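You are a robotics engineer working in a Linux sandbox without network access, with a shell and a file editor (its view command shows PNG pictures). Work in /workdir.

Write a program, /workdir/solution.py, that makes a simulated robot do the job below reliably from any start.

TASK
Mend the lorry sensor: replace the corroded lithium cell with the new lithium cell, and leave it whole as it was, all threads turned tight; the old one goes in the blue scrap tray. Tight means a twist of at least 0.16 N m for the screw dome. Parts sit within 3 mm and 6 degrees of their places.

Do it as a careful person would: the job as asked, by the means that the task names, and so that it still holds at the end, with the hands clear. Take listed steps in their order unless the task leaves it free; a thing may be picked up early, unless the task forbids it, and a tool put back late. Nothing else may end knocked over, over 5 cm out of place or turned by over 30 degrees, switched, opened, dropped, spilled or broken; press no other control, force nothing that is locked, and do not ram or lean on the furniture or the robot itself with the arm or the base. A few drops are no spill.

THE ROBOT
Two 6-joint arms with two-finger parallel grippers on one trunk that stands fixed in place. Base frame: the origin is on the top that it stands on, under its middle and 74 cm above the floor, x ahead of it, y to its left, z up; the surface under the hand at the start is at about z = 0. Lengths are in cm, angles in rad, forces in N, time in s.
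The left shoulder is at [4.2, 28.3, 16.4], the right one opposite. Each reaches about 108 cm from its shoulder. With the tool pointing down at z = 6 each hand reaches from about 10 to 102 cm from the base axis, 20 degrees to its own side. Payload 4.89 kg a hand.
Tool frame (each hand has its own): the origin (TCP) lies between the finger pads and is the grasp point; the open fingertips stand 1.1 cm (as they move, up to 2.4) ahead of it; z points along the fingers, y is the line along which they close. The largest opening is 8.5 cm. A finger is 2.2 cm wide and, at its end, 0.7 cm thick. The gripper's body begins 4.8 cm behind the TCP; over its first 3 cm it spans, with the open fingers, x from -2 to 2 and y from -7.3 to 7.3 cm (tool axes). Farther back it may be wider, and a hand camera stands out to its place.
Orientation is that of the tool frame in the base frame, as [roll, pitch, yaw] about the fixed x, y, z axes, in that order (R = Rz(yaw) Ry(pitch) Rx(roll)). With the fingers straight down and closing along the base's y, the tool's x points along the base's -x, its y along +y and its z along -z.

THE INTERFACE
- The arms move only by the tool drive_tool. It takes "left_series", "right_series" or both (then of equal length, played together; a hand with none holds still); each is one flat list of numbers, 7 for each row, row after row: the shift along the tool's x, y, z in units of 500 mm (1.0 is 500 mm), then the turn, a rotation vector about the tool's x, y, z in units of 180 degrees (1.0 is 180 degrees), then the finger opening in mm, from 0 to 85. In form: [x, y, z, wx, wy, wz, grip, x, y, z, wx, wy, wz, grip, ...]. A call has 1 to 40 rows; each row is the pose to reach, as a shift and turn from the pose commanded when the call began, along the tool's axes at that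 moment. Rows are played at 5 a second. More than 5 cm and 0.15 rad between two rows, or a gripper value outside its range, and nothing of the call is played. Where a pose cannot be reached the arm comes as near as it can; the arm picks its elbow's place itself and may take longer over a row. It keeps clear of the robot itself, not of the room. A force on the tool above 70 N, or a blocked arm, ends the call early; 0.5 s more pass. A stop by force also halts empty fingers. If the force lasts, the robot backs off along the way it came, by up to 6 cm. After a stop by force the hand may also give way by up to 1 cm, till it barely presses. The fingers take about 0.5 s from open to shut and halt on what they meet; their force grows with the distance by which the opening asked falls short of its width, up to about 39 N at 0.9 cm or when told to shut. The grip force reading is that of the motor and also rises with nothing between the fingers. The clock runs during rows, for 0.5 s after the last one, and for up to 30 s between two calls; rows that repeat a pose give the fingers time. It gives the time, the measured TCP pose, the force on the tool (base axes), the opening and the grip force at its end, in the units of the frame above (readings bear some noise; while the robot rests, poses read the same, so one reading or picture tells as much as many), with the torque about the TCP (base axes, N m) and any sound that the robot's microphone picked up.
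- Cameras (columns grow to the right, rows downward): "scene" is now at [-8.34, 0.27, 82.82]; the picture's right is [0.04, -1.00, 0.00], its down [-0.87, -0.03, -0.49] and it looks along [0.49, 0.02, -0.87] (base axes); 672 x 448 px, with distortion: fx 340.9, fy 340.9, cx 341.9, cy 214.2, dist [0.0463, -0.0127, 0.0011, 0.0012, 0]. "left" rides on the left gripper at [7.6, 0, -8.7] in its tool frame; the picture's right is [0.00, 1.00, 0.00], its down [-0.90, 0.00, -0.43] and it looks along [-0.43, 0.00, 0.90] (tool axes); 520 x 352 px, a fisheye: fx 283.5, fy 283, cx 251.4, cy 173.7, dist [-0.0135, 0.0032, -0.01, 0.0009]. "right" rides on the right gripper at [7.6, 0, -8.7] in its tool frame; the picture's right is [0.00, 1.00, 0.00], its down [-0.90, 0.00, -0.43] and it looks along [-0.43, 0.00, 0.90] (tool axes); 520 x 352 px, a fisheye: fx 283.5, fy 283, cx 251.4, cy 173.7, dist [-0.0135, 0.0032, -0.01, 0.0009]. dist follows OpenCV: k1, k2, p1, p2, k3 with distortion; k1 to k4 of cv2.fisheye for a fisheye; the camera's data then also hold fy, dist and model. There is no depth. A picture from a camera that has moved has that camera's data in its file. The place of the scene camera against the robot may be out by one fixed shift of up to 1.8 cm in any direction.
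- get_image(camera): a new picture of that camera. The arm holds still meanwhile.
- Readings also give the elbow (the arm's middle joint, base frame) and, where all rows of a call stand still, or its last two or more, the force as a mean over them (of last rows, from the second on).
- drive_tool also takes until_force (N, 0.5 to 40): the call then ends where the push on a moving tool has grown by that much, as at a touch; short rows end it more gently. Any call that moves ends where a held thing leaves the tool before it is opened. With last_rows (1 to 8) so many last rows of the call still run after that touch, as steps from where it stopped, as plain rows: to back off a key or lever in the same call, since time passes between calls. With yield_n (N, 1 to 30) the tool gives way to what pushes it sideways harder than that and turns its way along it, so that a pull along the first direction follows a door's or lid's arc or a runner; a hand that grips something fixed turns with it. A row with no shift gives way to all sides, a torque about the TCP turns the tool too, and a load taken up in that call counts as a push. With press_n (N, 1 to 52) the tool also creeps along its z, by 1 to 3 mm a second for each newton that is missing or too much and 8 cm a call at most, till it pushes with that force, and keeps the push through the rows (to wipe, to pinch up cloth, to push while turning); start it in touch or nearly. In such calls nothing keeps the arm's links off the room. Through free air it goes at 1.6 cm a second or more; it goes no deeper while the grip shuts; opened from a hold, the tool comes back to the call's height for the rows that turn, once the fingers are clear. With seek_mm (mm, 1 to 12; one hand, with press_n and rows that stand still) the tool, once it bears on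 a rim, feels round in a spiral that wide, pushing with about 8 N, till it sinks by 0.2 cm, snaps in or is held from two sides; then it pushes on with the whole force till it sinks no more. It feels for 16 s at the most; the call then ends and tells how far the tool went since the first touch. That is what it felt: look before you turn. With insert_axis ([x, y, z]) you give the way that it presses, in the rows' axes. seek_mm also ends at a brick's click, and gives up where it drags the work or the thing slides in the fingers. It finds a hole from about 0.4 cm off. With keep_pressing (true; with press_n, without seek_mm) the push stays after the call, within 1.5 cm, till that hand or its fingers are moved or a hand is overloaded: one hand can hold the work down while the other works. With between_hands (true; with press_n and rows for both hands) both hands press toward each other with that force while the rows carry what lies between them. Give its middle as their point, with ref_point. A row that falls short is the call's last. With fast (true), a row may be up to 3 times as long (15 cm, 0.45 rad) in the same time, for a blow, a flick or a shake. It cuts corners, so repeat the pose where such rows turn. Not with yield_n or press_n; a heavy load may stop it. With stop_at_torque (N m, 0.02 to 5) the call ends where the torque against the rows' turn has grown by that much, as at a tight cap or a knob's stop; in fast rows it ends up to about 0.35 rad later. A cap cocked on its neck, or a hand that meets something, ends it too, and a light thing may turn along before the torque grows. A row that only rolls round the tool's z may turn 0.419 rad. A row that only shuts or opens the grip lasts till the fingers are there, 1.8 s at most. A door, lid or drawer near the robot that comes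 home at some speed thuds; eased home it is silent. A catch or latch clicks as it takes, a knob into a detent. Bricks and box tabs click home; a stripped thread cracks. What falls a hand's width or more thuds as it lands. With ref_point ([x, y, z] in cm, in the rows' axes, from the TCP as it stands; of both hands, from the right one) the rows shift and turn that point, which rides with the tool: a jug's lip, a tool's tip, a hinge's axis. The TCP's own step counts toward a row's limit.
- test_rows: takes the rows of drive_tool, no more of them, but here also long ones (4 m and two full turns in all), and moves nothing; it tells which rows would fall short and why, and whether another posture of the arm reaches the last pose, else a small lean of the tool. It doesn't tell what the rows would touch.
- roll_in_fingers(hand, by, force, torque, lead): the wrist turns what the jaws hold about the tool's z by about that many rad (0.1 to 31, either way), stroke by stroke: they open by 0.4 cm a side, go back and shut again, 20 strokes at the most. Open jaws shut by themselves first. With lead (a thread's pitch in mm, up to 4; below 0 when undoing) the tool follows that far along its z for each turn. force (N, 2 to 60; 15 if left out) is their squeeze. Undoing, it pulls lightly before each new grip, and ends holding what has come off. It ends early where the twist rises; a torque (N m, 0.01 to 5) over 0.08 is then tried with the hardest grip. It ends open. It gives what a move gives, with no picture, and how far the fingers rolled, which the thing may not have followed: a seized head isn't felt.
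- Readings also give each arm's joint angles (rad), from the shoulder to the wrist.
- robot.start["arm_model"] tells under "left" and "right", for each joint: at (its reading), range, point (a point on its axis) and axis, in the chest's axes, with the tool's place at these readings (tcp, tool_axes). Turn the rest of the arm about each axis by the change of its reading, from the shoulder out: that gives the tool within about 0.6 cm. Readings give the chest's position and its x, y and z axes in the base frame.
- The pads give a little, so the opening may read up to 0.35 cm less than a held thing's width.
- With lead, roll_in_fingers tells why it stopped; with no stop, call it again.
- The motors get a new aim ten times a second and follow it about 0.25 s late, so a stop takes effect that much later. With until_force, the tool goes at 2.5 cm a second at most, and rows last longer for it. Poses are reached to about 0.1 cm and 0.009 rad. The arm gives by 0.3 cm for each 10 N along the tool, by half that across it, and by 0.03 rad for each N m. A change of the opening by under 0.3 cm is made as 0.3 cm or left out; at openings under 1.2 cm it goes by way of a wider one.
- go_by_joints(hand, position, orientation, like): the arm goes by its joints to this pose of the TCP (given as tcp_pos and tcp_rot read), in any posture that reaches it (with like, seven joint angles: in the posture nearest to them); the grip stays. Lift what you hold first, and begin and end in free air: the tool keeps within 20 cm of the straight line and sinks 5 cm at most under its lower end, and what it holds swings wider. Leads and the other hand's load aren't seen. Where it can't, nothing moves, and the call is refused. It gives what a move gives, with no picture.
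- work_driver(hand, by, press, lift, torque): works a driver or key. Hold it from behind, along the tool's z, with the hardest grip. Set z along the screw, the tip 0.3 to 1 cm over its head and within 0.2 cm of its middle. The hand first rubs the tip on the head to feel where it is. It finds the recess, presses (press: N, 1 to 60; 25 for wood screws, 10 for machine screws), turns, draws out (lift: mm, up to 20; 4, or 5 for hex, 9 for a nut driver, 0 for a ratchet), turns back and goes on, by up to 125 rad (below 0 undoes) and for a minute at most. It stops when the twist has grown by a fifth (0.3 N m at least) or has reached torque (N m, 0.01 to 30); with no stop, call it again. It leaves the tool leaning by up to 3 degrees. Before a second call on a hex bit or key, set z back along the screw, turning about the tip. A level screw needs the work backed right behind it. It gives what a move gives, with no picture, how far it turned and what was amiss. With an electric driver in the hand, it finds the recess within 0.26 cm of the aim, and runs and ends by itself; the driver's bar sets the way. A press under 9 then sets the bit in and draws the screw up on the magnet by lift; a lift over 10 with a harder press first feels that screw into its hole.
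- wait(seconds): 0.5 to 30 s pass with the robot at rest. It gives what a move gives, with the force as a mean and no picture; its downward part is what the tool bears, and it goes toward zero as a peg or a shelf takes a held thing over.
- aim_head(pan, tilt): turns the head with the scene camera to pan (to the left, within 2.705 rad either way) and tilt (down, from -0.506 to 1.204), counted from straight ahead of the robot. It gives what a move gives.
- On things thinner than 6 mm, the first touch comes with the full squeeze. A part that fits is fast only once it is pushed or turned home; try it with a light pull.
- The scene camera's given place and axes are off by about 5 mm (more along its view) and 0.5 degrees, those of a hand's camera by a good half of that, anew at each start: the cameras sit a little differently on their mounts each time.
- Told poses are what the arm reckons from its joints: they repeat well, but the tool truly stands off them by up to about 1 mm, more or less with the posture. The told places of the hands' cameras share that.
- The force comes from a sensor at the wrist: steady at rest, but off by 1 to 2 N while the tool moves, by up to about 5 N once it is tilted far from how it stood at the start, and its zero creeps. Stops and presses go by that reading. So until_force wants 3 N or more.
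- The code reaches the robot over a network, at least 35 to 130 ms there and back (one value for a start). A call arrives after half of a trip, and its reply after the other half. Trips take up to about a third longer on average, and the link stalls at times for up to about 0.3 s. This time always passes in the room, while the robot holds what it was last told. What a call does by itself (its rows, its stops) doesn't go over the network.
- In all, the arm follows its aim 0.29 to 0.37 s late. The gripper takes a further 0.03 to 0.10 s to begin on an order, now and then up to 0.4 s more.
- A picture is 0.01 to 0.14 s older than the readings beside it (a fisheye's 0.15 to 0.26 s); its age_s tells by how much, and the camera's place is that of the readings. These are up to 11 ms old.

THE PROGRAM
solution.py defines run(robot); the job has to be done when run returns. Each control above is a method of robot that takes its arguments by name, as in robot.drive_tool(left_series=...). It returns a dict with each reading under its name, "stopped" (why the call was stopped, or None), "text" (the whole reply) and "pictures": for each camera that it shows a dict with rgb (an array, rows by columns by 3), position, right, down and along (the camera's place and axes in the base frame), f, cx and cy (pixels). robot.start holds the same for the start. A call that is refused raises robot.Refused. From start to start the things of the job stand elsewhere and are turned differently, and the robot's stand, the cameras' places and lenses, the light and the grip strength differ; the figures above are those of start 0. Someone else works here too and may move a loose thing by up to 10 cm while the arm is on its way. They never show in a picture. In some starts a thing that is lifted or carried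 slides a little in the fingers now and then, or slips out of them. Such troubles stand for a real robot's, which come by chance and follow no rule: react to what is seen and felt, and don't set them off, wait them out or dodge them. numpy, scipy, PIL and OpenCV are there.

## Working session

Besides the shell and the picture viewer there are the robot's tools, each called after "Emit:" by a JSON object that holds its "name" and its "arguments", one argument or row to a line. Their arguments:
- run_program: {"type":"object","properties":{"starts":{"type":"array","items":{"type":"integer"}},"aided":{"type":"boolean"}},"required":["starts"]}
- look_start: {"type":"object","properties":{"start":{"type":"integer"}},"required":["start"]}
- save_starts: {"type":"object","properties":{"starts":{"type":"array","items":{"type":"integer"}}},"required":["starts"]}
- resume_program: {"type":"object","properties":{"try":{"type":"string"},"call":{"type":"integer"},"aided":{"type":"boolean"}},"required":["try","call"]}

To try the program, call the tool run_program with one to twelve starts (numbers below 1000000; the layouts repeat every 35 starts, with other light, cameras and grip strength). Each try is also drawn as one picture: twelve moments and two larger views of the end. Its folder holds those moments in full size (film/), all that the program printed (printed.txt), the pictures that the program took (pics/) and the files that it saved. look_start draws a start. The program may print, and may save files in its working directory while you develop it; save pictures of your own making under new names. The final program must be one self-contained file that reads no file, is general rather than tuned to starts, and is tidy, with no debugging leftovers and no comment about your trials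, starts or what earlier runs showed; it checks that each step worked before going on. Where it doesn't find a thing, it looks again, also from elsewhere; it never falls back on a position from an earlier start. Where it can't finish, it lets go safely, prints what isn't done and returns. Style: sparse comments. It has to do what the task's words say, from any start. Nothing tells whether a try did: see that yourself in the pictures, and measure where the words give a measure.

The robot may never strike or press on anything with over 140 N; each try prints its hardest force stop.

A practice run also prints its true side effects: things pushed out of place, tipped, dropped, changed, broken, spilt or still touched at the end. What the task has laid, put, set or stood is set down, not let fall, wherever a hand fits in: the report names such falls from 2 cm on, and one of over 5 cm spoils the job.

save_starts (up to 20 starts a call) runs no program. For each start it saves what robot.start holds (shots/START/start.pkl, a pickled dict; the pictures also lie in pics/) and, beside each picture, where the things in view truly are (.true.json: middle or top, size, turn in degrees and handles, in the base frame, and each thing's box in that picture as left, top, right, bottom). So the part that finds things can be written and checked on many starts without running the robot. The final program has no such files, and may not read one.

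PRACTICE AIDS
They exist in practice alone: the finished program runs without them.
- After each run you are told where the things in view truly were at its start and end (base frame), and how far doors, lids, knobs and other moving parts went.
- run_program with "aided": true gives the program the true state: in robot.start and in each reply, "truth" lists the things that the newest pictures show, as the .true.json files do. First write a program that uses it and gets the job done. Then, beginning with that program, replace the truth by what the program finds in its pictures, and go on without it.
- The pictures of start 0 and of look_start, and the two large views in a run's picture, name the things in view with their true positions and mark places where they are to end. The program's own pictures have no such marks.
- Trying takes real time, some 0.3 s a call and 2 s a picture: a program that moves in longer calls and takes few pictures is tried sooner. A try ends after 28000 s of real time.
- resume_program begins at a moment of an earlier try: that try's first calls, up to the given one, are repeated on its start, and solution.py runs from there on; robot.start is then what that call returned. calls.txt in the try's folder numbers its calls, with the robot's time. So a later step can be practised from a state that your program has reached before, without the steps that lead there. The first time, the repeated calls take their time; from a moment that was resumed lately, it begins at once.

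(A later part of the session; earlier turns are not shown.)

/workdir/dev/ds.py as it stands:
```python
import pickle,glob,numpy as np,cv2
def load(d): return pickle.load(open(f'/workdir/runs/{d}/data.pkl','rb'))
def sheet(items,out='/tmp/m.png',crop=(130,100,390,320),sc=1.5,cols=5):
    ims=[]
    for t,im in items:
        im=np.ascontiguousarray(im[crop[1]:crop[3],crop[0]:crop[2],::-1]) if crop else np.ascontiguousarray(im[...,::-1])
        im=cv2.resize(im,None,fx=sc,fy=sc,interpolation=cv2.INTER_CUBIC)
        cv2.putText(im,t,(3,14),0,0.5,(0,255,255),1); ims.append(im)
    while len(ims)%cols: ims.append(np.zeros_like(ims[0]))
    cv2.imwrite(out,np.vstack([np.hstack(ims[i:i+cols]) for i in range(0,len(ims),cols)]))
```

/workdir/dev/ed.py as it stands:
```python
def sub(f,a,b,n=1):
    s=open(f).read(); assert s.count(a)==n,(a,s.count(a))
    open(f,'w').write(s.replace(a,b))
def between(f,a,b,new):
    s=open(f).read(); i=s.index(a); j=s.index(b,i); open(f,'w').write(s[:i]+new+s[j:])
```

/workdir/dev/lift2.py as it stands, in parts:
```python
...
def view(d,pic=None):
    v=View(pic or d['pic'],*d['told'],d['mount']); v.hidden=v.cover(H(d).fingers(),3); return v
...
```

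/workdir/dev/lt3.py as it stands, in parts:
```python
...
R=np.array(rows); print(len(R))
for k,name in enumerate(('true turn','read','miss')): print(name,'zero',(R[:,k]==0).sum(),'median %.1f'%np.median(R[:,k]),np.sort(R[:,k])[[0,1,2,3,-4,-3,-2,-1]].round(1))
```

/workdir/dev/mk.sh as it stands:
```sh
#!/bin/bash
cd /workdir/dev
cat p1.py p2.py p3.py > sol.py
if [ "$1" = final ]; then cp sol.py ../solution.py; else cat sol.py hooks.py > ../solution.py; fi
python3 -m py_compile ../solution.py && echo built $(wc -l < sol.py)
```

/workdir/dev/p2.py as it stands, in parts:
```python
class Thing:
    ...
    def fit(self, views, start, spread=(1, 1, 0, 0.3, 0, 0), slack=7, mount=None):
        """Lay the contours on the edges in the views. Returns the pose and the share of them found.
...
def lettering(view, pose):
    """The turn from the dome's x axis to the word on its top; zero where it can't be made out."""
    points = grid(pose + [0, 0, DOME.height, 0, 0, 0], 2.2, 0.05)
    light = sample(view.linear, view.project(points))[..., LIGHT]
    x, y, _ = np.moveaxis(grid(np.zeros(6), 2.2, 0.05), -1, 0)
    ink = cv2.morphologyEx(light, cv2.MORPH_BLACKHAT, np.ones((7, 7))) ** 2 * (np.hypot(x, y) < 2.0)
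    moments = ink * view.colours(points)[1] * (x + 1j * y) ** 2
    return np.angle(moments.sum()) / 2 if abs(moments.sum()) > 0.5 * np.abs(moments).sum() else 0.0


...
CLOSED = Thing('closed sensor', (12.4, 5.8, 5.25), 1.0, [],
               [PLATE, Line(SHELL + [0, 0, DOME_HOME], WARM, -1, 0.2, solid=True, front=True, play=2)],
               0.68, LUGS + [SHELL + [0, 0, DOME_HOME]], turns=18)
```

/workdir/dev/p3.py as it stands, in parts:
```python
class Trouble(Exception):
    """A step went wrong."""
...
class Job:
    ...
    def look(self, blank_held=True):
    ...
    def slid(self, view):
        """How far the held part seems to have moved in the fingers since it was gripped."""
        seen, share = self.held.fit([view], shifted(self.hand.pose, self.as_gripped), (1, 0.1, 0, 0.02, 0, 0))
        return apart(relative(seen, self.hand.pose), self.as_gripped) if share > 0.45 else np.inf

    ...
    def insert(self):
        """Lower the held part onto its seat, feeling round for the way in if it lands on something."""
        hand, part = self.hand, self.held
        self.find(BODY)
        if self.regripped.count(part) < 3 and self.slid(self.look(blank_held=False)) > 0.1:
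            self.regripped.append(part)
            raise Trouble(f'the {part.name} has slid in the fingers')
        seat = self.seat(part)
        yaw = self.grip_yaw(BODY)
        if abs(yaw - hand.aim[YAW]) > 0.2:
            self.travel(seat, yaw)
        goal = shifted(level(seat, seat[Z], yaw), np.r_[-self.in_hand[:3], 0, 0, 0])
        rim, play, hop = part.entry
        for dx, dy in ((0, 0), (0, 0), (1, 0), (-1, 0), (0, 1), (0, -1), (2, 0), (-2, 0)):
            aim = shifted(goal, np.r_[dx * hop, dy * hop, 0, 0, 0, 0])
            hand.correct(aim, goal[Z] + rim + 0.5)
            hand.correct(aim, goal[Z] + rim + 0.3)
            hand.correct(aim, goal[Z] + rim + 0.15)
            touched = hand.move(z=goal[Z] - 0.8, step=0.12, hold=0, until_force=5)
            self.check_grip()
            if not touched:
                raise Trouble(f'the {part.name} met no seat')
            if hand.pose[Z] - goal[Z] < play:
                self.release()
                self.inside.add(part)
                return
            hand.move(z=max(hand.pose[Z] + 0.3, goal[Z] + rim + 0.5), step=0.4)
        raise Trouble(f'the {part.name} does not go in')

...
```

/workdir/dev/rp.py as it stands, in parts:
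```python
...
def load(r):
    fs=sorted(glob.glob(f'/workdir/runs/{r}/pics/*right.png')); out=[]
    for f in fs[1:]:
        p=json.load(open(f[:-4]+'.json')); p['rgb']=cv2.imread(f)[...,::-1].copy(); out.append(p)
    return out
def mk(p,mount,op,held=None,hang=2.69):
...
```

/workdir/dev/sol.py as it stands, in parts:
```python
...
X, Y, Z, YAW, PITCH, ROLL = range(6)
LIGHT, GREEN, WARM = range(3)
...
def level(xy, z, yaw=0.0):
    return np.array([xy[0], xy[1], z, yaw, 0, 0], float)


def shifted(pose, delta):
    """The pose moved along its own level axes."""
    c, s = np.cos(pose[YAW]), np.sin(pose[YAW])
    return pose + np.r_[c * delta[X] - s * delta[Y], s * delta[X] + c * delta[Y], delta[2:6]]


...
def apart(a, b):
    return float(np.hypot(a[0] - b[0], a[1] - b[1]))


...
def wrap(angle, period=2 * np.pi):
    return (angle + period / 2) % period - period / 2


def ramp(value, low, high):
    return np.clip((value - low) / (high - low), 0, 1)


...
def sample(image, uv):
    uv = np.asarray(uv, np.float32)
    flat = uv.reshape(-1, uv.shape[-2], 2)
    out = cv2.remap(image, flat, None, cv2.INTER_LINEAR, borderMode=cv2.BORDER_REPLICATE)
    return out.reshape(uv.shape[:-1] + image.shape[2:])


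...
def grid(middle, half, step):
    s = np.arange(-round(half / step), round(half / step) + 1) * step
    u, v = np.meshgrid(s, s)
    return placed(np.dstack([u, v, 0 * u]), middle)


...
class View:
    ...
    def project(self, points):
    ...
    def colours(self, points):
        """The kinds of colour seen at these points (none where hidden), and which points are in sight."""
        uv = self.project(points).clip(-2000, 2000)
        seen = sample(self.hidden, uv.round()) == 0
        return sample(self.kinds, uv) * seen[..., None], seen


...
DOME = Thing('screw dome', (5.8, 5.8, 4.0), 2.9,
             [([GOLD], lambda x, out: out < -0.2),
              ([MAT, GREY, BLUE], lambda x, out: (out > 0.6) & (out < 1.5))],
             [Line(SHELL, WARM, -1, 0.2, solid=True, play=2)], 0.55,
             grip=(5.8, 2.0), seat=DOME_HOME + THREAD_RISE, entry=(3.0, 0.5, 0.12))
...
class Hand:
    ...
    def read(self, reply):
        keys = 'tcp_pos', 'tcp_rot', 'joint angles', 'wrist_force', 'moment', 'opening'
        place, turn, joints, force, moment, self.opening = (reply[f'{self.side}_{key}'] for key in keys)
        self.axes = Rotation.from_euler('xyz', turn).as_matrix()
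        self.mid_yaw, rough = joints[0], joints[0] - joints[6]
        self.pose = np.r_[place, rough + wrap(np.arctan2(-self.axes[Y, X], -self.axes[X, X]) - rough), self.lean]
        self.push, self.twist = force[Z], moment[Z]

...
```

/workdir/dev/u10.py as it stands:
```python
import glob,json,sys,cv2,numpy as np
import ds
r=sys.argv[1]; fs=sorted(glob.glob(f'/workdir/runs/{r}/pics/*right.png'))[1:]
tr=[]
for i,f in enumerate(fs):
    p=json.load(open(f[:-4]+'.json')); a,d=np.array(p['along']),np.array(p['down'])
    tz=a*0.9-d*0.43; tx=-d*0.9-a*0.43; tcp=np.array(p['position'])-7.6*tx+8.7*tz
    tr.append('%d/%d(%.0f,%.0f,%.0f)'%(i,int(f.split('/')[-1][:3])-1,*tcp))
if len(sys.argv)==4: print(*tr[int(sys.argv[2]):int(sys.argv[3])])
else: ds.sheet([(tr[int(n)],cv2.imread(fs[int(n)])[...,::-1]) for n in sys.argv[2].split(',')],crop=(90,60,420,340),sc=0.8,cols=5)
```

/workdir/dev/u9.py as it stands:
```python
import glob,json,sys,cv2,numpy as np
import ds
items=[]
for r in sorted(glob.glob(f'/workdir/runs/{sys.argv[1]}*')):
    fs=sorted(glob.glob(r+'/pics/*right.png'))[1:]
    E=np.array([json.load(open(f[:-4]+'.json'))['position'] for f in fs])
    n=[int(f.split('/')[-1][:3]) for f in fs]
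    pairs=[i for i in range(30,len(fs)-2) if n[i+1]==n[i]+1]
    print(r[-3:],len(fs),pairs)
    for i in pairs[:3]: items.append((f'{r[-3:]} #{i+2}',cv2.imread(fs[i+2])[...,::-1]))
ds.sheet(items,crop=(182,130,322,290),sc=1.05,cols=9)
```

Emit:
{"name": "run_program", "arguments": {
  "starts": [373,374,375,376,377,378,379,380,381,382,383,384]
}}

```text
start 373: the program ran to its end; ended at 441 s after 291 calls; force stops 0; side effects: none; picture: runs/048_start373/film.png
truly, at the start (base frame, cm): lorry sensor body middle [34.0, 8.2, 3.2], turned -81.0 degrees; new lithium cell middle [38.3, -2.6, 2.3], turned -91.0 degrees; screw dome middle [34.0, 8.2, 4.4], turned -81.0 degrees; blue scrap tray top [30.2, -13.5, 1.5], turned -91.0 degrees; lorry sensor leaflet middle [59.8, 14.0, 13.3], turned -90.0 degrees; scrap tray middle [30.2, -13.5, 2.3], turned -91.0 degrees; green parts board middle [32.5, 12.5, 1.0], turned -91.0 degrees
truly, at the end (base frame, cm): lorry sensor body middle [34.0, 8.4, 3.2], turned -79.0 degrees; new lithium cell middle [34.1, 8.4, 3.5], turned -79.0 degrees; screw dome middle [34.0, 8.4, 4.4], turned -73.0 degrees; corroded lithium cell middle [30.1, -13.7, 1.9], turned -81.0 degrees; blue scrap tray top [30.2, -13.5, 1.5], turned -91.0 degrees; scrap tray middle [30.2, -13.5, 2.3], turned -91.0 degrees; green parts board middle [32.5, 12.5, 1.0], turned -91.0 degrees; lorry sensor leaflet middle [59.8, 14.0, 13.3], turned -90.0 degrees
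The sensor is mended, its dome tightened to 0.44 N m; the corroded cell is in the tray.

start 374: the program ran to its end; ended at 455 s after 285 calls; force stops 0; side effects: none; picture: runs/048_start374/film.png
truly, at the start (base frame, cm): lorry sensor body middle [32.4, 15.0, 3.2], turned -65.0 degrees; new lithium cell middle [37.3, -5.4, 2.3], turned -91.0 degrees; screw dome middle [32.4, 15.0, 4.4], turned -65.0 degrees; blue scrap tray top [29.1, -16.3, 1.5], turned -91.0 degrees; lorry sensor leaflet middle [60.3, 11.9, 13.3], turned -90.0 degrees; scrap tray middle [29.1, -16.3, 2.3], turned -91.0 degrees; green parts board middle [31.5, 9.6, 1.0], turned -91.0 degrees
truly, at the end (base frame, cm): lorry sensor body middle [32.4, 15.1, 3.2], turned -63.0 degrees; new lithium cell middle [32.3, 15.2, 3.5], turned -63.0 degrees; screw dome middle [32.4, 15.1, 4.4], turned -61.0 degrees; corroded lithium cell middle [29.2, -16.5, 1.9], turned -65.0 degrees; blue scrap tray top [29.1, -16.3, 1.5], turned -91.0 degrees; scrap tray middle [29.1, -16.3, 2.3], turned -91.0 degrees; green parts board middle [31.5, 9.7, 1.0], turned -91.0 degrees; lorry sensor leaflet middle [60.3, 11.9, 13.3], turned -90.0 degrees
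The sensor is mended, its dome tightened to 0.48 N m; the corroded cell is in the tray.

start 375: the program ran to its end; ended at 438 s after 281 calls; force stops 0; side effects: none; picture: runs/048_start375/film.png
truly, at the start (base frame, cm): lorry sensor body middle [29.8, 17.0, 3.2], turned -137.0 degrees; new lithium cell middle [39.0, -6.0, 2.3], turned -90.0 degrees; screw dome middle [29.8, 17.0, 4.4], turned -137.0 degrees; blue scrap tray top [31.0, -17.0, 1.5], turned -90.0 degrees; lorry sensor leaflet middle [59.8, 9.0, 13.3], turned -90.0 degrees; green parts board middle [33.0, 9.0, 1.0], turned -90.0 degrees; scrap tray middle [31.0, -17.0, 2.3], turned -90.0 degrees
truly, at the end (base frame, cm): lorry sensor body middle [29.9, 17.0, 3.2], turned -134.0 degrees; screw dome middle [29.9, 17.0, 4.4], turned -133.0 degrees; corroded lithium cell middle [31.2, -17.0, 1.9], turned -147.0 degrees; blue scrap tray top [31.0, -17.0, 1.5], turned -90.0 degrees; scrap tray middle [31.0, -17.0, 2.3], turned -90.0 degrees; green parts board middle [33.0, 9.0, 1.0], turned -90.0 degrees; lorry sensor leaflet middle [59.8, 9.0, 13.3], turned -90.0 degrees
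The sensor is mended, its dome tightened to 0.43 N m; the corroded cell is in the tray.

start 376: the program ran to its end; ended at 438 s after 274 calls; force stops 0; side effects: none; picture: runs/048_start376/film.png
truly, at the start (base frame, cm): lorry sensor body middle [36.8, 20.7, 3.2], turned -127.0 degrees; new lithium cell middle [39.0, -1.0, 2.3], turned -90.0 degrees; screw dome middle [36.8, 20.7, 4.4], turned -127.0 degrees; blue scrap tray top [31.0, -12.0, 1.5], turned -90.0 degrees; lorry sensor leaflet middle [59.8, 14.0, 13.3], turned -90.0 degrees; scrap tray middle [31.0, -12.0, 2.3], turned -90.0 degrees; green parts board middle [33.0, 14.0, 1.0], turned -90.0 degrees
truly, at the end (base frame, cm): lorry sensor body middle [36.8, 20.8, 3.2], turned -124.0 degrees; new lithium cell middle [36.8, 20.9, 3.5], turned -123.0 degrees; screw dome middle [36.8, 20.8, 4.4], turned -123.0 degrees; corroded lithium cell middle [31.2, -12.0, 1.9], turned -121.0 degrees; blue scrap tray top [31.0, -12.0, 1.5], turned -90.0 degrees; scrap tray middle [31.0, -12.0, 2.3], turned -90.0 degrees; green parts board middle [33.0, 14.0, 1.0], turned -90.0 degrees; lorry sensor leaflet middle [59.8, 14.0, 13.3], turned -90.0 degrees
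The sensor is mended, its dome tightened to 0.43 N m; the corroded cell is in the tray.

start 377: the program ran to its end; ended at 449 s after 289 calls; force stops 0; side effects: none; picture: runs/048_start377/film.png
truly, at the start (base frame, cm): lorry sensor body middle [42.5, 14.1, 3.2], turned -60.0 degrees; new lithium cell middle [39.0, -1.0, 2.3], turned -90.0 degrees; screw dome middle [42.5, 14.1, 4.4], turned -60.0 degrees; blue scrap tray top [29.3, -2.2, 1.5], turned -153.0 degrees; lorry sensor leaflet middle [59.8, 14.0, 13.3], turned -90.0 degrees; scrap tray middle [29.3, -2.2, 2.3], turned -153.0 degrees; green parts board middle [33.0, 14.0, 1.0], turned -90.0 degrees
truly, at the end (base frame, cm): lorry sensor body middle [42.6, 14.0, 3.2], turned -59.0 degrees; new lithium cell middle [42.6, 14.1, 3.5], turned -2.0 degrees; screw dome middle [42.6, 14.0, 4.4], turned -60.0 degrees; corroded lithium cell middle [29.2, -2.3, 1.9], turned -59.0 degrees; blue scrap tray top [29.3, -2.2, 1.5], turned -153.0 degrees; scrap tray middle [29.3, -2.2, 2.3], turned -153.0 degrees; green parts board middle [33.0, 14.0, 1.0], turned -90.0 degrees; lorry sensor leaflet middle [59.8, 14.0, 13.3], turned -90.0 degrees
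The sensor is mended, its dome tightened to 0.45 N m; the corroded cell is in the tray.

start 378: the program ran to its end; ended at 465 s after 280 calls; force stops 0; side effects: none; picture: runs/048_start378/film.png
truly, at the start (base frame, cm): lorry sensor body middle [29.5, 19.5, 3.2], turned -53.0 degrees; new lithium cell middle [39.0, -1.0, 2.3], turned -90.0 degrees; screw dome middle [29.5, 19.5, 4.4], turned -53.0 degrees; blue scrap tray top [31.0, -12.0, 1.5], turned -90.0 degrees; lorry sensor leaflet middle [60.2, 12.3, 13.3], turned -90.0 degrees; scrap tray middle [31.0, -12.0, 2.3], turned -90.0 degrees; green parts board middle [33.0, 14.0, 1.0], turned -90.0 degrees
truly, at the end (base frame, cm): lorry sensor body middle [29.4, 19.8, 3.2], turned -49.0 degrees; new lithium cell middle [29.4, 19.8, 3.5], turned -48.0 degrees; screw dome middle [29.4, 19.8, 4.4], turned -49.0 degrees; corroded lithium cell middle [31.1, -12.0, 1.9], turned -52.0 degrees; blue scrap tray top [31.0, -12.0, 1.5], turned -90.0 degrees; scrap tray middle [31.0, -12.0, 2.3], turned -90.0 degrees; green parts board middle [33.0, 14.0, 1.0], turned -90.0 degrees; lorry sensor leaflet middle [60.2, 12.3, 13.3], turned -90.0 degrees
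The sensor is mended, its dome tightened to 0.53 N m; the corroded cell is in the tray.

start 379: the program ran to its end; ended at 457 s after 302 calls; force stops 0; side effects: none; picture: runs/048_start379/film.png
truly, at the start (base frame, cm): lorry sensor body middle [29.6, -0.6, 3.2], turned -143.0 degrees; new lithium cell middle [37.8, -9.3, 2.3], turned -90.0 degrees; screw dome middle [29.6, -0.6, 4.4], turned -143.0 degrees; blue scrap tray top [29.8, -20.3, 1.5], turned -90.0 degrees; lorry sensor leaflet middle [59.8, 9.0, 13.3], turned -90.0 degrees; green parts board middle [31.7, 5.7, 1.0], turned -90.0 degrees; scrap tray middle [29.8, -20.3, 2.3], turned -90.0 degrees
truly, at the end (base frame, cm): lorry sensor body middle [29.7, -0.5, 3.2], turned -140.0 degrees; new lithium cell middle [29.7, -0.5, 3.5], turned -131.0 degrees; screw dome middle [29.7, -0.5, 4.4], turned -140.0 degrees; corroded lithium cell middle [29.9, -20.4, 1.9], turned -143.0 degrees; blue scrap tray top [29.8, -20.3, 1.5], turned -90.0 degrees; scrap tray middle [29.8, -20.3, 2.3], turned -90.0 degrees; green parts board middle [31.7, 5.7, 1.0], turned -90.0 degrees; lorry sensor leaflet middle [59.8, 9.0, 13.3], turned -90.0 degrees
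The sensor is mended, its dome tightened to 0.43 N m; the corroded cell is in the tray.

start 380: the program ran to its end; ended at 489 s after 289 calls; force stops 0; side effects: none; picture: runs/048_start380/film.png
truly, at the start (base frame, cm): lorry sensor body middle [27.9, -2.9, 3.2], turned -127.0 degrees; new lithium cell middle [38.4, -5.1, 2.3], turned -90.0 degrees; screw dome middle [27.9, -2.9, 4.4], turned -127.0 degrees; blue scrap tray top [30.4, -16.1, 1.5], turned -90.0 degrees; lorry sensor leaflet middle [59.8, 9.0, 13.3], turned -90.0 degrees; scrap tray middle [30.4, -16.1, 2.3], turned -90.0 degrees; green parts board middle [32.4, 9.9, 1.0], turned -90.0 degrees
truly, at the end (base frame, cm): lorry sensor body middle [27.9, -2.7, 3.2], turned -126.0 degrees; new lithium cell middle [27.9, -2.7, 3.5], turned -127.0 degrees; screw dome middle [27.9, -2.7, 4.4], turned -125.0 degrees; corroded lithium cell middle [30.3, -16.2, 1.9], turned -126.0 degrees; blue scrap tray top [30.4, -16.1, 1.5], turned -90.0 degrees; scrap tray middle [30.4, -16.1, 2.3], turned -90.0 degrees; green parts board middle [32.4, 9.9, 1.0], turned -90.0 degrees; lorry sensor leaflet middle [59.8, 9.0, 13.3], turned -90.0 degrees
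The sensor is mended, its dome tightened to 0.52 N m; the corroded cell is in the tray.

start 381: the program ran to its end; ended at 444 s after 282 calls; force stops 0; side effects: none; picture: runs/048_start381/film.png
truly, at the start (base frame, cm): lorry sensor body middle [29.2, 12.4, 3.2], turned -55.0 degrees; new lithium cell middle [39.0, -6.0, 2.3], turned -90.0 degrees; screw dome middle [29.2, 12.4, 4.4], turned -55.0 degrees; blue scrap tray top [31.0, -17.0, 1.5], turned -90.0 degrees; lorry sensor leaflet middle [59.9, 6.5, 13.3], turned -90.0 degrees; scrap tray middle [31.0, -17.0, 2.3], turned -90.0 degrees; green parts board middle [33.0, 9.0, 1.0], turned -90.0 degrees
truly, at the end (base frame, cm): lorry sensor body middle [29.2, 12.8, 3.2], turned -52.0 degrees; new lithium cell middle [29.2, 12.8, 3.5], turned -51.0 degrees; screw dome middle [29.2, 12.8, 4.4], turned -53.0 degrees; corroded lithium cell middle [31.0, -17.0, 1.9], turned -54.0 degrees; blue scrap tray top [31.0, -17.0, 1.5], turned -90.0 degrees; scrap tray middle [31.0, -17.0, 2.3], turned -90.0 degrees; green parts board middle [33.0, 9.0, 1.0], turned -90.0 degrees; lorry sensor leaflet middle [59.9, 6.5, 13.3], turned -90.0 degrees
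The sensor is mended, its dome tightened to 0.57 N m; the corroded cell is in the tray.

start 382: the program ran to its end; ended at 534 s after 304 calls; force stops 0; side effects: none; picture: runs/048_start382/film.png
truly, at the start (base frame, cm): lorry sensor body middle [33.2, 14.6, 3.2], turned -34.0 degrees; new lithium cell middle [39.0, -6.0, 2.3], turned -90.0 degrees; screw dome middle [33.2, 14.6, 4.4], turned -34.0 degrees; blue scrap tray top [29.4, -4.8, 1.5], turned 117.0 degrees; lorry sensor leaflet middle [60.2, 7.9, 13.3], turned -90.0 degrees; scrap tray middle [29.4, -4.8, 2.3], turned 117.0 degrees; green parts board middle [33.0, 9.0, 1.0], turned -90.0 degrees
truly, at the end (base frame, cm): lorry sensor body middle [33.2, 15.0, 3.2], turned -33.0 degrees; new lithium cell middle [33.2, 15.1, 3.5], turned 24.0 degrees; screw dome middle [33.2, 15.0, 4.4], turned -25.0 degrees; corroded lithium cell middle [29.4, -4.9, 1.9], turned -33.0 degrees; blue scrap tray top [29.4, -4.8, 1.5], turned 117.0 degrees; scrap tray middle [29.4, -4.8, 2.3], turned 117.0 degrees; green parts board middle [33.0, 9.0, 1.0], turned -90.0 degrees; lorry sensor leaflet middle [60.2, 7.9, 13.3], turned -90.0 degrees
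The sensor is mended, its dome tightened to 0.45 N m; the corroded cell is in the tray.

start 383: the program ran to its end; ended at 441 s after 279 calls; force stops 0; side effects: none; picture: runs/048_start383/film.png
truly, at the start (base frame, cm): lorry sensor body middle [39.0, 8.8, 3.2], turned -110.0 degrees; new lithium cell middle [38.4, -1.6, 2.3], turned -90.0 degrees; screw dome middle [39.0, 8.8, 4.4], turned -110.0 degrees; blue scrap tray top [30.3, -12.5, 1.5], turned -90.0 degrees; lorry sensor leaflet middle [59.9, 7.7, 13.3], turned -90.0 degrees; scrap tray middle [30.3, -12.5, 2.3], turned -90.0 degrees
truly, at the end (base frame, cm): lorry sensor body middle [39.2, 8.7, 3.2], turned -106.0 degrees; new lithium cell middle [39.3, 8.7, 3.5], turned -122.0 degrees; screw dome middle [39.2, 8.7, 4.4], turned -108.0 degrees; corroded lithium cell middle [30.3, -12.6, 1.9], turned -109.0 degrees; blue scrap tray top [30.3, -12.5, 1.5], turned -90.0 degrees; scrap tray middle [30.3, -12.5, 2.3], turned -90.0 degrees; green parts board middle [32.5, 13.4, 1.0], turned -90.0 degrees; lorry sensor leaflet middle [59.9, 7.7, 13.3], turned -90.0 degrees
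The sensor is mended, its dome tightened to 0.57 N m; the corroded cell is in the tray.

start 384: the program ran to its end; ended at 462 s after 289 calls; force stops 0; side effects: none; picture: runs/048_start384/film.png
truly, at the start (base frame, cm): lorry sensor body middle [40.2, -1.5, 3.2], turned -98.0 degrees; new lithium cell middle [38.2, -13.1, 2.3], turned -91.0 degrees; screw dome middle [40.2, -1.5, 4.4], turned -98.0 degrees; blue scrap tray top [30.1, -24.1, 1.5], turned -91.0 degrees; lorry sensor leaflet middle [59.8, 4.0, 13.3], turned -90.0 degrees; scrap tray middle [30.1, -24.1, 2.3], turned -91.0 degrees; green parts board middle [32.4, 1.9, 1.0], turned -91.0 degrees
truly, at the end (base frame, cm): lorry sensor body middle [40.3, -1.4, 3.2], turned -96.0 degrees; new lithium cell middle [40.3, -1.4, 3.5], turned -155.0 degrees; screw dome middle [40.3, -1.4, 4.4], turned -87.0 degrees; corroded lithium cell middle [30.1, -24.1, 1.9], turned -98.0 degrees; blue scrap tray top [30.1, -24.0, 1.5], turned -91.0 degrees; scrap tray middle [30.1, -24.0, 2.3], turned -91.0 degrees; green parts board middle [32.4, 1.9, 1.0], turned -91.0 degrees; lorry sensor leaflet middle [59.8, 4.0, 13.3], turned -90.0 degrees
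The sensor is mended, its dome tightened to 0.45 N m; the corroded cell is in the tray.
```

```bash
cd /workdir/dev && python3 u9.py 048; python3 u10.py 048_start384 30 46
```

```text
373 68 [39, 45, 51, 58]
374 67 [39, 45, 51, 57]
375 66 [38, 44, 50, 56]
376 66 [38, 44, 56]
377 68 [40, 46, 52, 58]
378 66 [38, 44, 50, 56]
379 71 [38, 49, 55, 61]
380 66 [38, 44, 50, 56]
381 67 [39, 45, 51, 57]
382 66 [38, 44, 50, 56]
383 67 [39, 45, 51, 57]
384 69 [41, 47, 53, 59]
30/152(40,-2,6) 31/155(31,-24,8) 32/158(30,-24,9) 33/165(30,-24,9) 34/168(30,-18,9) 35/170(30,-24,9) 36/172(39,-13,9) 37/174(38,-13,9) 38/177(38,-13,9) 39/179(36,-8,9) 40/185(38,-13,5) 41/190(40,-2,8) 42/191(40,-2,8) 43/200(40,-2,9) 44/202(32,7,9) 45/204(38,6,9)
```

View /tmp/m.png

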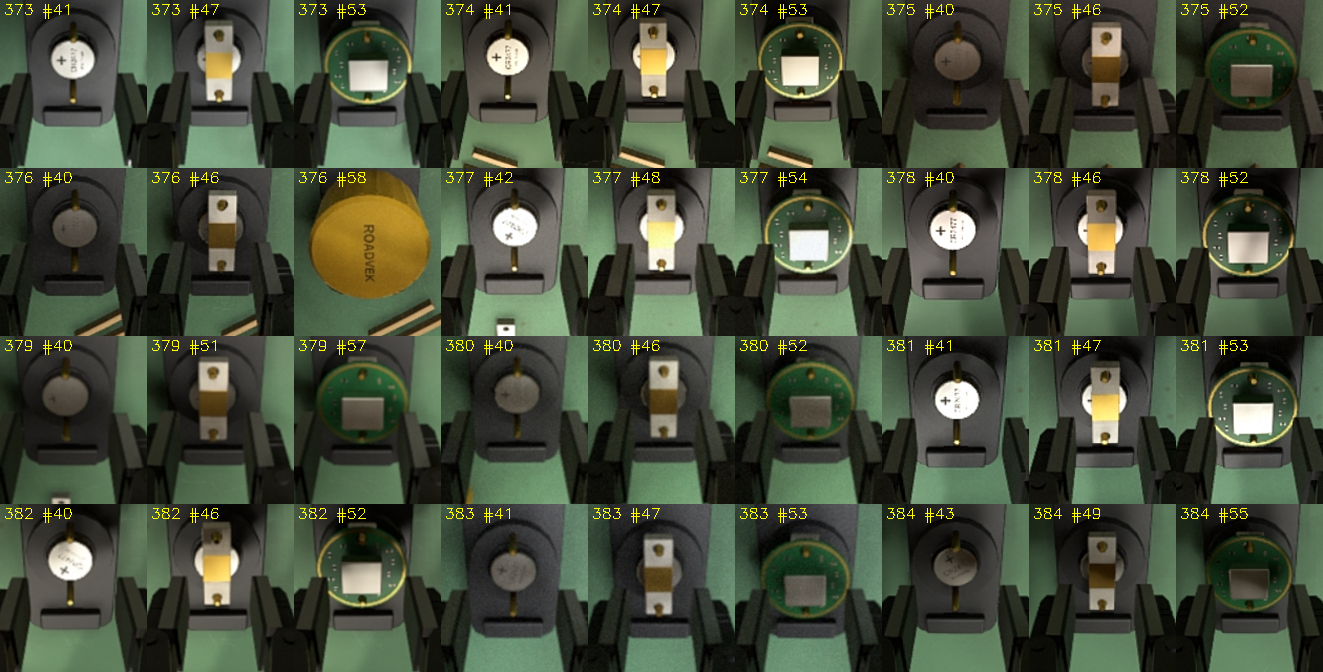

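```bash
cd /workdir/dev && python3 u10.py 048_start376 46 58; python3 - <<'E'
import glob,cv2,ds
it=[]
for r,ns in (('376',(49,50,51,52)),('373',(57,59)),('382',(55,57)),('384',(58,60))):
    fs=sorted(glob.glob(f'/workdir/runs/048_start{r}/pics/*right.png'))[1:]
    it+=[(f'{r} #{n}',cv2.imread(fs[n])[...,::-1]) for n in ns]
ds.sheet(it,crop=(150,110,355,320),sc=1.25,cols=5)
E
```

```text
46/215(37,21,9) 47/217(30,10,10) 48/220(35,7,9) 49/226(30,10,4) 50/230(37,20,9) 51/232(37,20,9) 52/240(37,20,9) 53/242(43,14,9) 54/244(39,9,9) 55/251(43,14,5) 56/255(37,21,12) 57/256(37,21,12)
```

View /tmp/m.png

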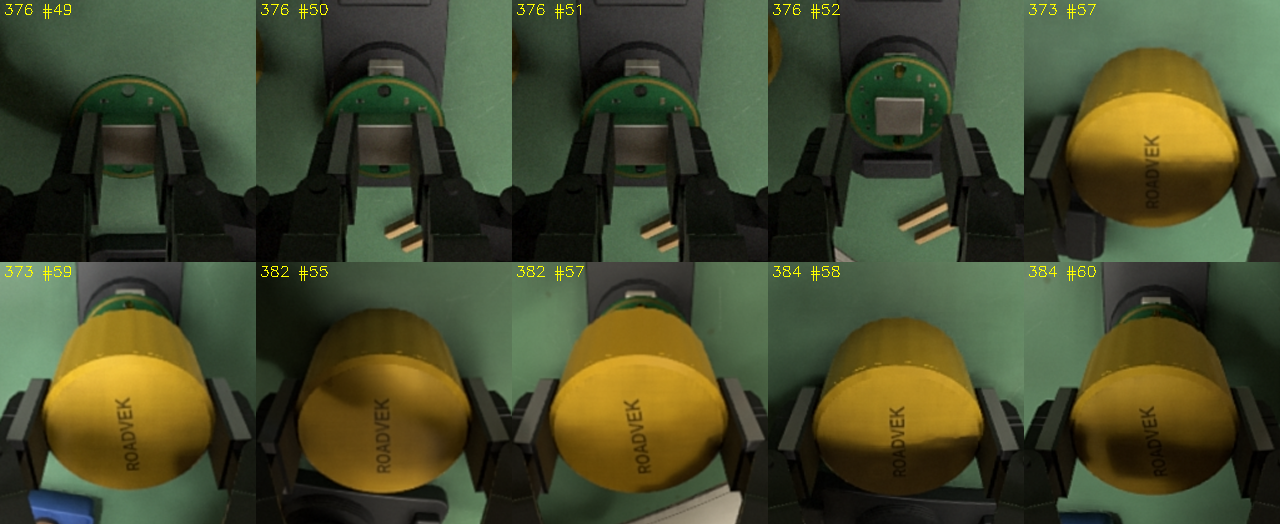

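```bash
cd /workdir/dev && cat > lt4.py <<'E'
import sys,glob,pickle,re,numpy as np,cv2
from sol import *
from lift2 import view
out=[]
for f in sorted(sum((glob.glob(f'/workdir/runs/{p}*/log.txt') for p in sys.argv[1:]),[])):
    try: D=pickle.load(open(f[:-7]+'data.pkl','rb'))
    except Exception: continue
    txt=open(f).read(); jobs=[]
    for m in re.finditer(r'= slid view(\d+)',txt):
        d=D[int(m.group(1))]
        if d['held']!='screw dome' or not isinstance(d.get('pose'),tuple): continue
        ax=d['pose'][1]; hand=np.r_[d['pose'][0],np.arctan2(-ax[Y,X],-ax[X,X]),0,0]
        jobs.append(('hand',d,shifted(hand,d['in_hand'][:6] if len(d['in_hand'])>5 else np.r_[d['in_hand'],0,0])))
    last={}
    for m in re.finditer(r'fit screw dome \[view(\d+),view(\d+)\] \[.*?\] -> \[(.*?)\] (\S+)',txt):
        p=np.array(m.group(3).split(),float)
        if abs(p[2]-1.1)<0.005: last[int(m.group(1))]=level(p,1.1,p[3])
    jobs+=[('free',D[a],p) for a,p in last.items()]
    for kind,d,pose in jobs:
        t=(d['truth'] or {}).get('screw dome')
        if not t or not isinstance(d.get('pose'),tuple) or apart(pose,t['centre'])>0.6 or t['tilt']>3 or abs(t['foot_top_z'][0]-pose[2])>0.4: continue
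        v=view(d); pts=grid(pose+[0,0,DOME.height,0,0,0],2.2,0.05)
        out.append((kind,f[-20:-8],sample(v.linear,v.project(pts))[...,LIGHT],v.colours(pts)[1],wrap(np.radians(t['yaw'])-pose[YAW],np.pi)))
pickle.dump(out,open('/tmp/lt.pkl','wb')); print(len(out))
E
python3 lt4.py 02 03 04; cat > lt5.py <<'E'
import pickle,numpy as np,cv2
from sol import *
S=pickle.load(open('/tmp/lt.pkl','rb'))
x,y,_=np.moveaxis(grid(np.zeros(6),2.2,0.05),-1,0)
def old(light,seen):
    ink=cv2.morphologyEx(light,cv2.MORPH_BLACKHAT,np.ones((7,7)))**2*(np.hypot(x,y)<2.0)
    m=ink*seen*(x+1j*y)**2
    return np.angle(m.sum())/2,abs(m.sum())/np.abs(m).sum()
def new(light,seen,k=7,c=2,lo=0.15,hi=0.4,blur=0,band=0.5):
    L=np.log(light+c)
    if blur: L=cv2.GaussianBlur(L,(0,0),blur)
    ink=ramp(cv2.morphologyEx(L,cv2.MORPH_BLACKHAT,np.ones((k,k))),lo,hi)*seen*(np.hypot(x,y)<2.0)
    z=x+1j*y; m=ink*z**2; q=abs(m.sum())/(np.abs(m).sum()+1e-9)
    a=np.angle(m.sum())/2
    if band:
        w=ink*(np.abs((z*np.exp(-1j*a)).imag)<band)+1e-9
        z=z-np.average(z,weights=w); a=np.angle(np.sum(w*z**2))/2
    return a,q
def rep(name,f):
    for kind in ('hand','free'):
        R=np.array([(*f(s[2],s[3]),s[4]) for s in S if s[0]==kind]); e=np.degrees(wrap(R[:,0]-R[:,2],np.pi)); ok=R[:,1]>0.5
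        print(name,kind,len(R),'unread',(~ok).sum(),'median %.1f'%np.median(e[ok]),np.sort(e[ok])[[0,1,2,-3,-2,-1]].round(1),'minq %.2f'%R[:,1].min())
rep('old',old)
for kw in (dict(band=0),dict(),dict(lo=0.25,hi=0.5),dict(c=6),dict(c=6,lo=0.1,hi=0.3),dict(c=6,band=0),dict(k=5,c=6)):
    rep(str(kw),lambda l,s:new(l,s,**kw))
E
python3 lt5.py
```

```text
317
old hand 82 unread 2 median -0.6 [-2.8 -2.5 -2.3  1.4  1.5  2. ] minq 0.39
old free 235 unread 1 median -0.7 [-3.3 -3.1 -3.1  1.1  1.1  1.4] minq 0.44
{'band': 0} hand 82 unread 0 median -0.5 [-3.2 -2.1 -2.   3.2  4.8  4.9] minq 0.51
{'band': 0} free 235 unread 0 median -0.6 [-3.9 -3.9 -3.4  1.3  1.4  1.5] minq 0.65
{} hand 82 unread 0 median -0.5 [-2.  -1.9 -1.8  0.8  0.9  3.3] minq 0.51
{} free 235 unread 0 median -0.6 [-4.3 -3.3 -2.8  1.   1.   1.5] minq 0.65
{'lo': 0.25, 'hi': 0.5} hand 82 unread 0 median -0.7 [-2.9 -2.4 -2.1  1.   1.   2.2] minq 0.78
{'lo': 0.25, 'hi': 0.5} free 235 unread 0 median -0.7 [-4.8 -4.5 -4.   1.3  1.6  2.6] minq 0.58
{'c': 6} hand 82 unread 0 median -0.5 [-2.2 -1.8 -1.8  0.8  1.4  1.6] minq 0.74
{'c': 6} free 235 unread 0 median -0.6 [-4.4 -3.2 -2.9  1.   1.2  1.5] minq 0.64
{'c': 6, 'lo': 0.1, 'hi': 0.3} hand 82 unread 0 median -0.4 [-1.8 -1.7 -1.7  1.   1.   2.4] minq 0.55
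{'c': 6, 'lo': 0.1, 'hi': 0.3} free 235 unread 0 median -0.6 [-4.  -3.3 -2.6  0.7  0.8  1.3] minq 0.66
{'c': 6, 'band': 0} hand 82 unread 0 median -0.4 [-2.  -1.9 -1.8  0.9  1.1  1.2] minq 0.74
{'c': 6, 'band': 0} free 235 unread 0 median -0.5 [-4.  -3.2 -3.1  1.3  1.5  1.5] minq 0.64
{'k': 5, 'c': 6} hand 82 unread 0 median -0.8 [-3.8 -2.7 -2.7  0.9  0.9  1.1] minq 0.89
{'k': 5, 'c': 6} free 235 unread 0 median -0.9 [-4.7 -4.  -3.7  1.1  1.4  1.6] minq 0.66
```

```bash
cd /workdir/dev && cp p2.py p2.bak4 && cp p3.py p3.bak4 && python3 - <<'E'
from ed import sub
sub('p2.py',"""    light = sample(view.linear, view.project(points))[..., LIGHT]
""","""    light = np.log(sample(view.linear, view.project(points))[..., LIGHT] + 6)
""")
sub('p2.py',"""    ink = cv2.morphologyEx(light, cv2.MORPH_BLACKHAT, np.ones((7, 7))) ** 2 * (np.hypot(x, y) < 2.0)
""","""    ink = ramp(cv2.morphologyEx(light, cv2.MORPH_BLACKHAT, np.ones((7, 7))), 0.15, 0.4) * (np.hypot(x, y) < 2.0)
""")
sub('p3.py',"""        if self.regripped.count(part) < 3 and self.slid(self.look(blank_held=False)) > 0.1:
            self.regripped.append(part)
            raise Trouble(f'the {part.name} has slid in the fingers')
""","""        view = self.look(blank_held=False)
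        if self.regripped.count(part) < 3 and self.slid(view) > 0.1:
            self.regripped.append(part)
            raise Trouble(f'the {part.name} has slid in the fingers')
        if part is DOME:
            self.in_hand[YAW] += lettering(view, shifted(hand.pose, self.in_hand))
""")
E
./mk.sh final; python3 - <<'E'
from rp import *
for r,b0,i in (('048_start373',(34,8.2,-81),59),('048_start382',(33.2,14.6,-34),57),('048_start384',(40.2,-1.5,-98),60),('047_start366',(24.3,5.8,-56),58),('040_start330',(37.2,-1.6,-84),58),('048_start381',(29.2,12.4,-55),58)):
    P=load(r); mount=np.zeros(6)
    body,s=CLOSED.fit([mk(p,np.zeros(6),8.5) for p in P[1:8]],level(b0,1.1,np.radians(b0[2])),(5,5,0,1,0,0),12,mount)
    v=mk(P[i],mount,5.8); print(r,'%.1f'%np.degrees(lettering(v,v.tcp-[0,0,3.9,0,0,0])))
E
```

```text
built 1040
048_start373 6.0
048_start382 7.4
048_start384 9.3
047_start366 -7.4
040_start330 -6.9
048_start381 -0.1
```

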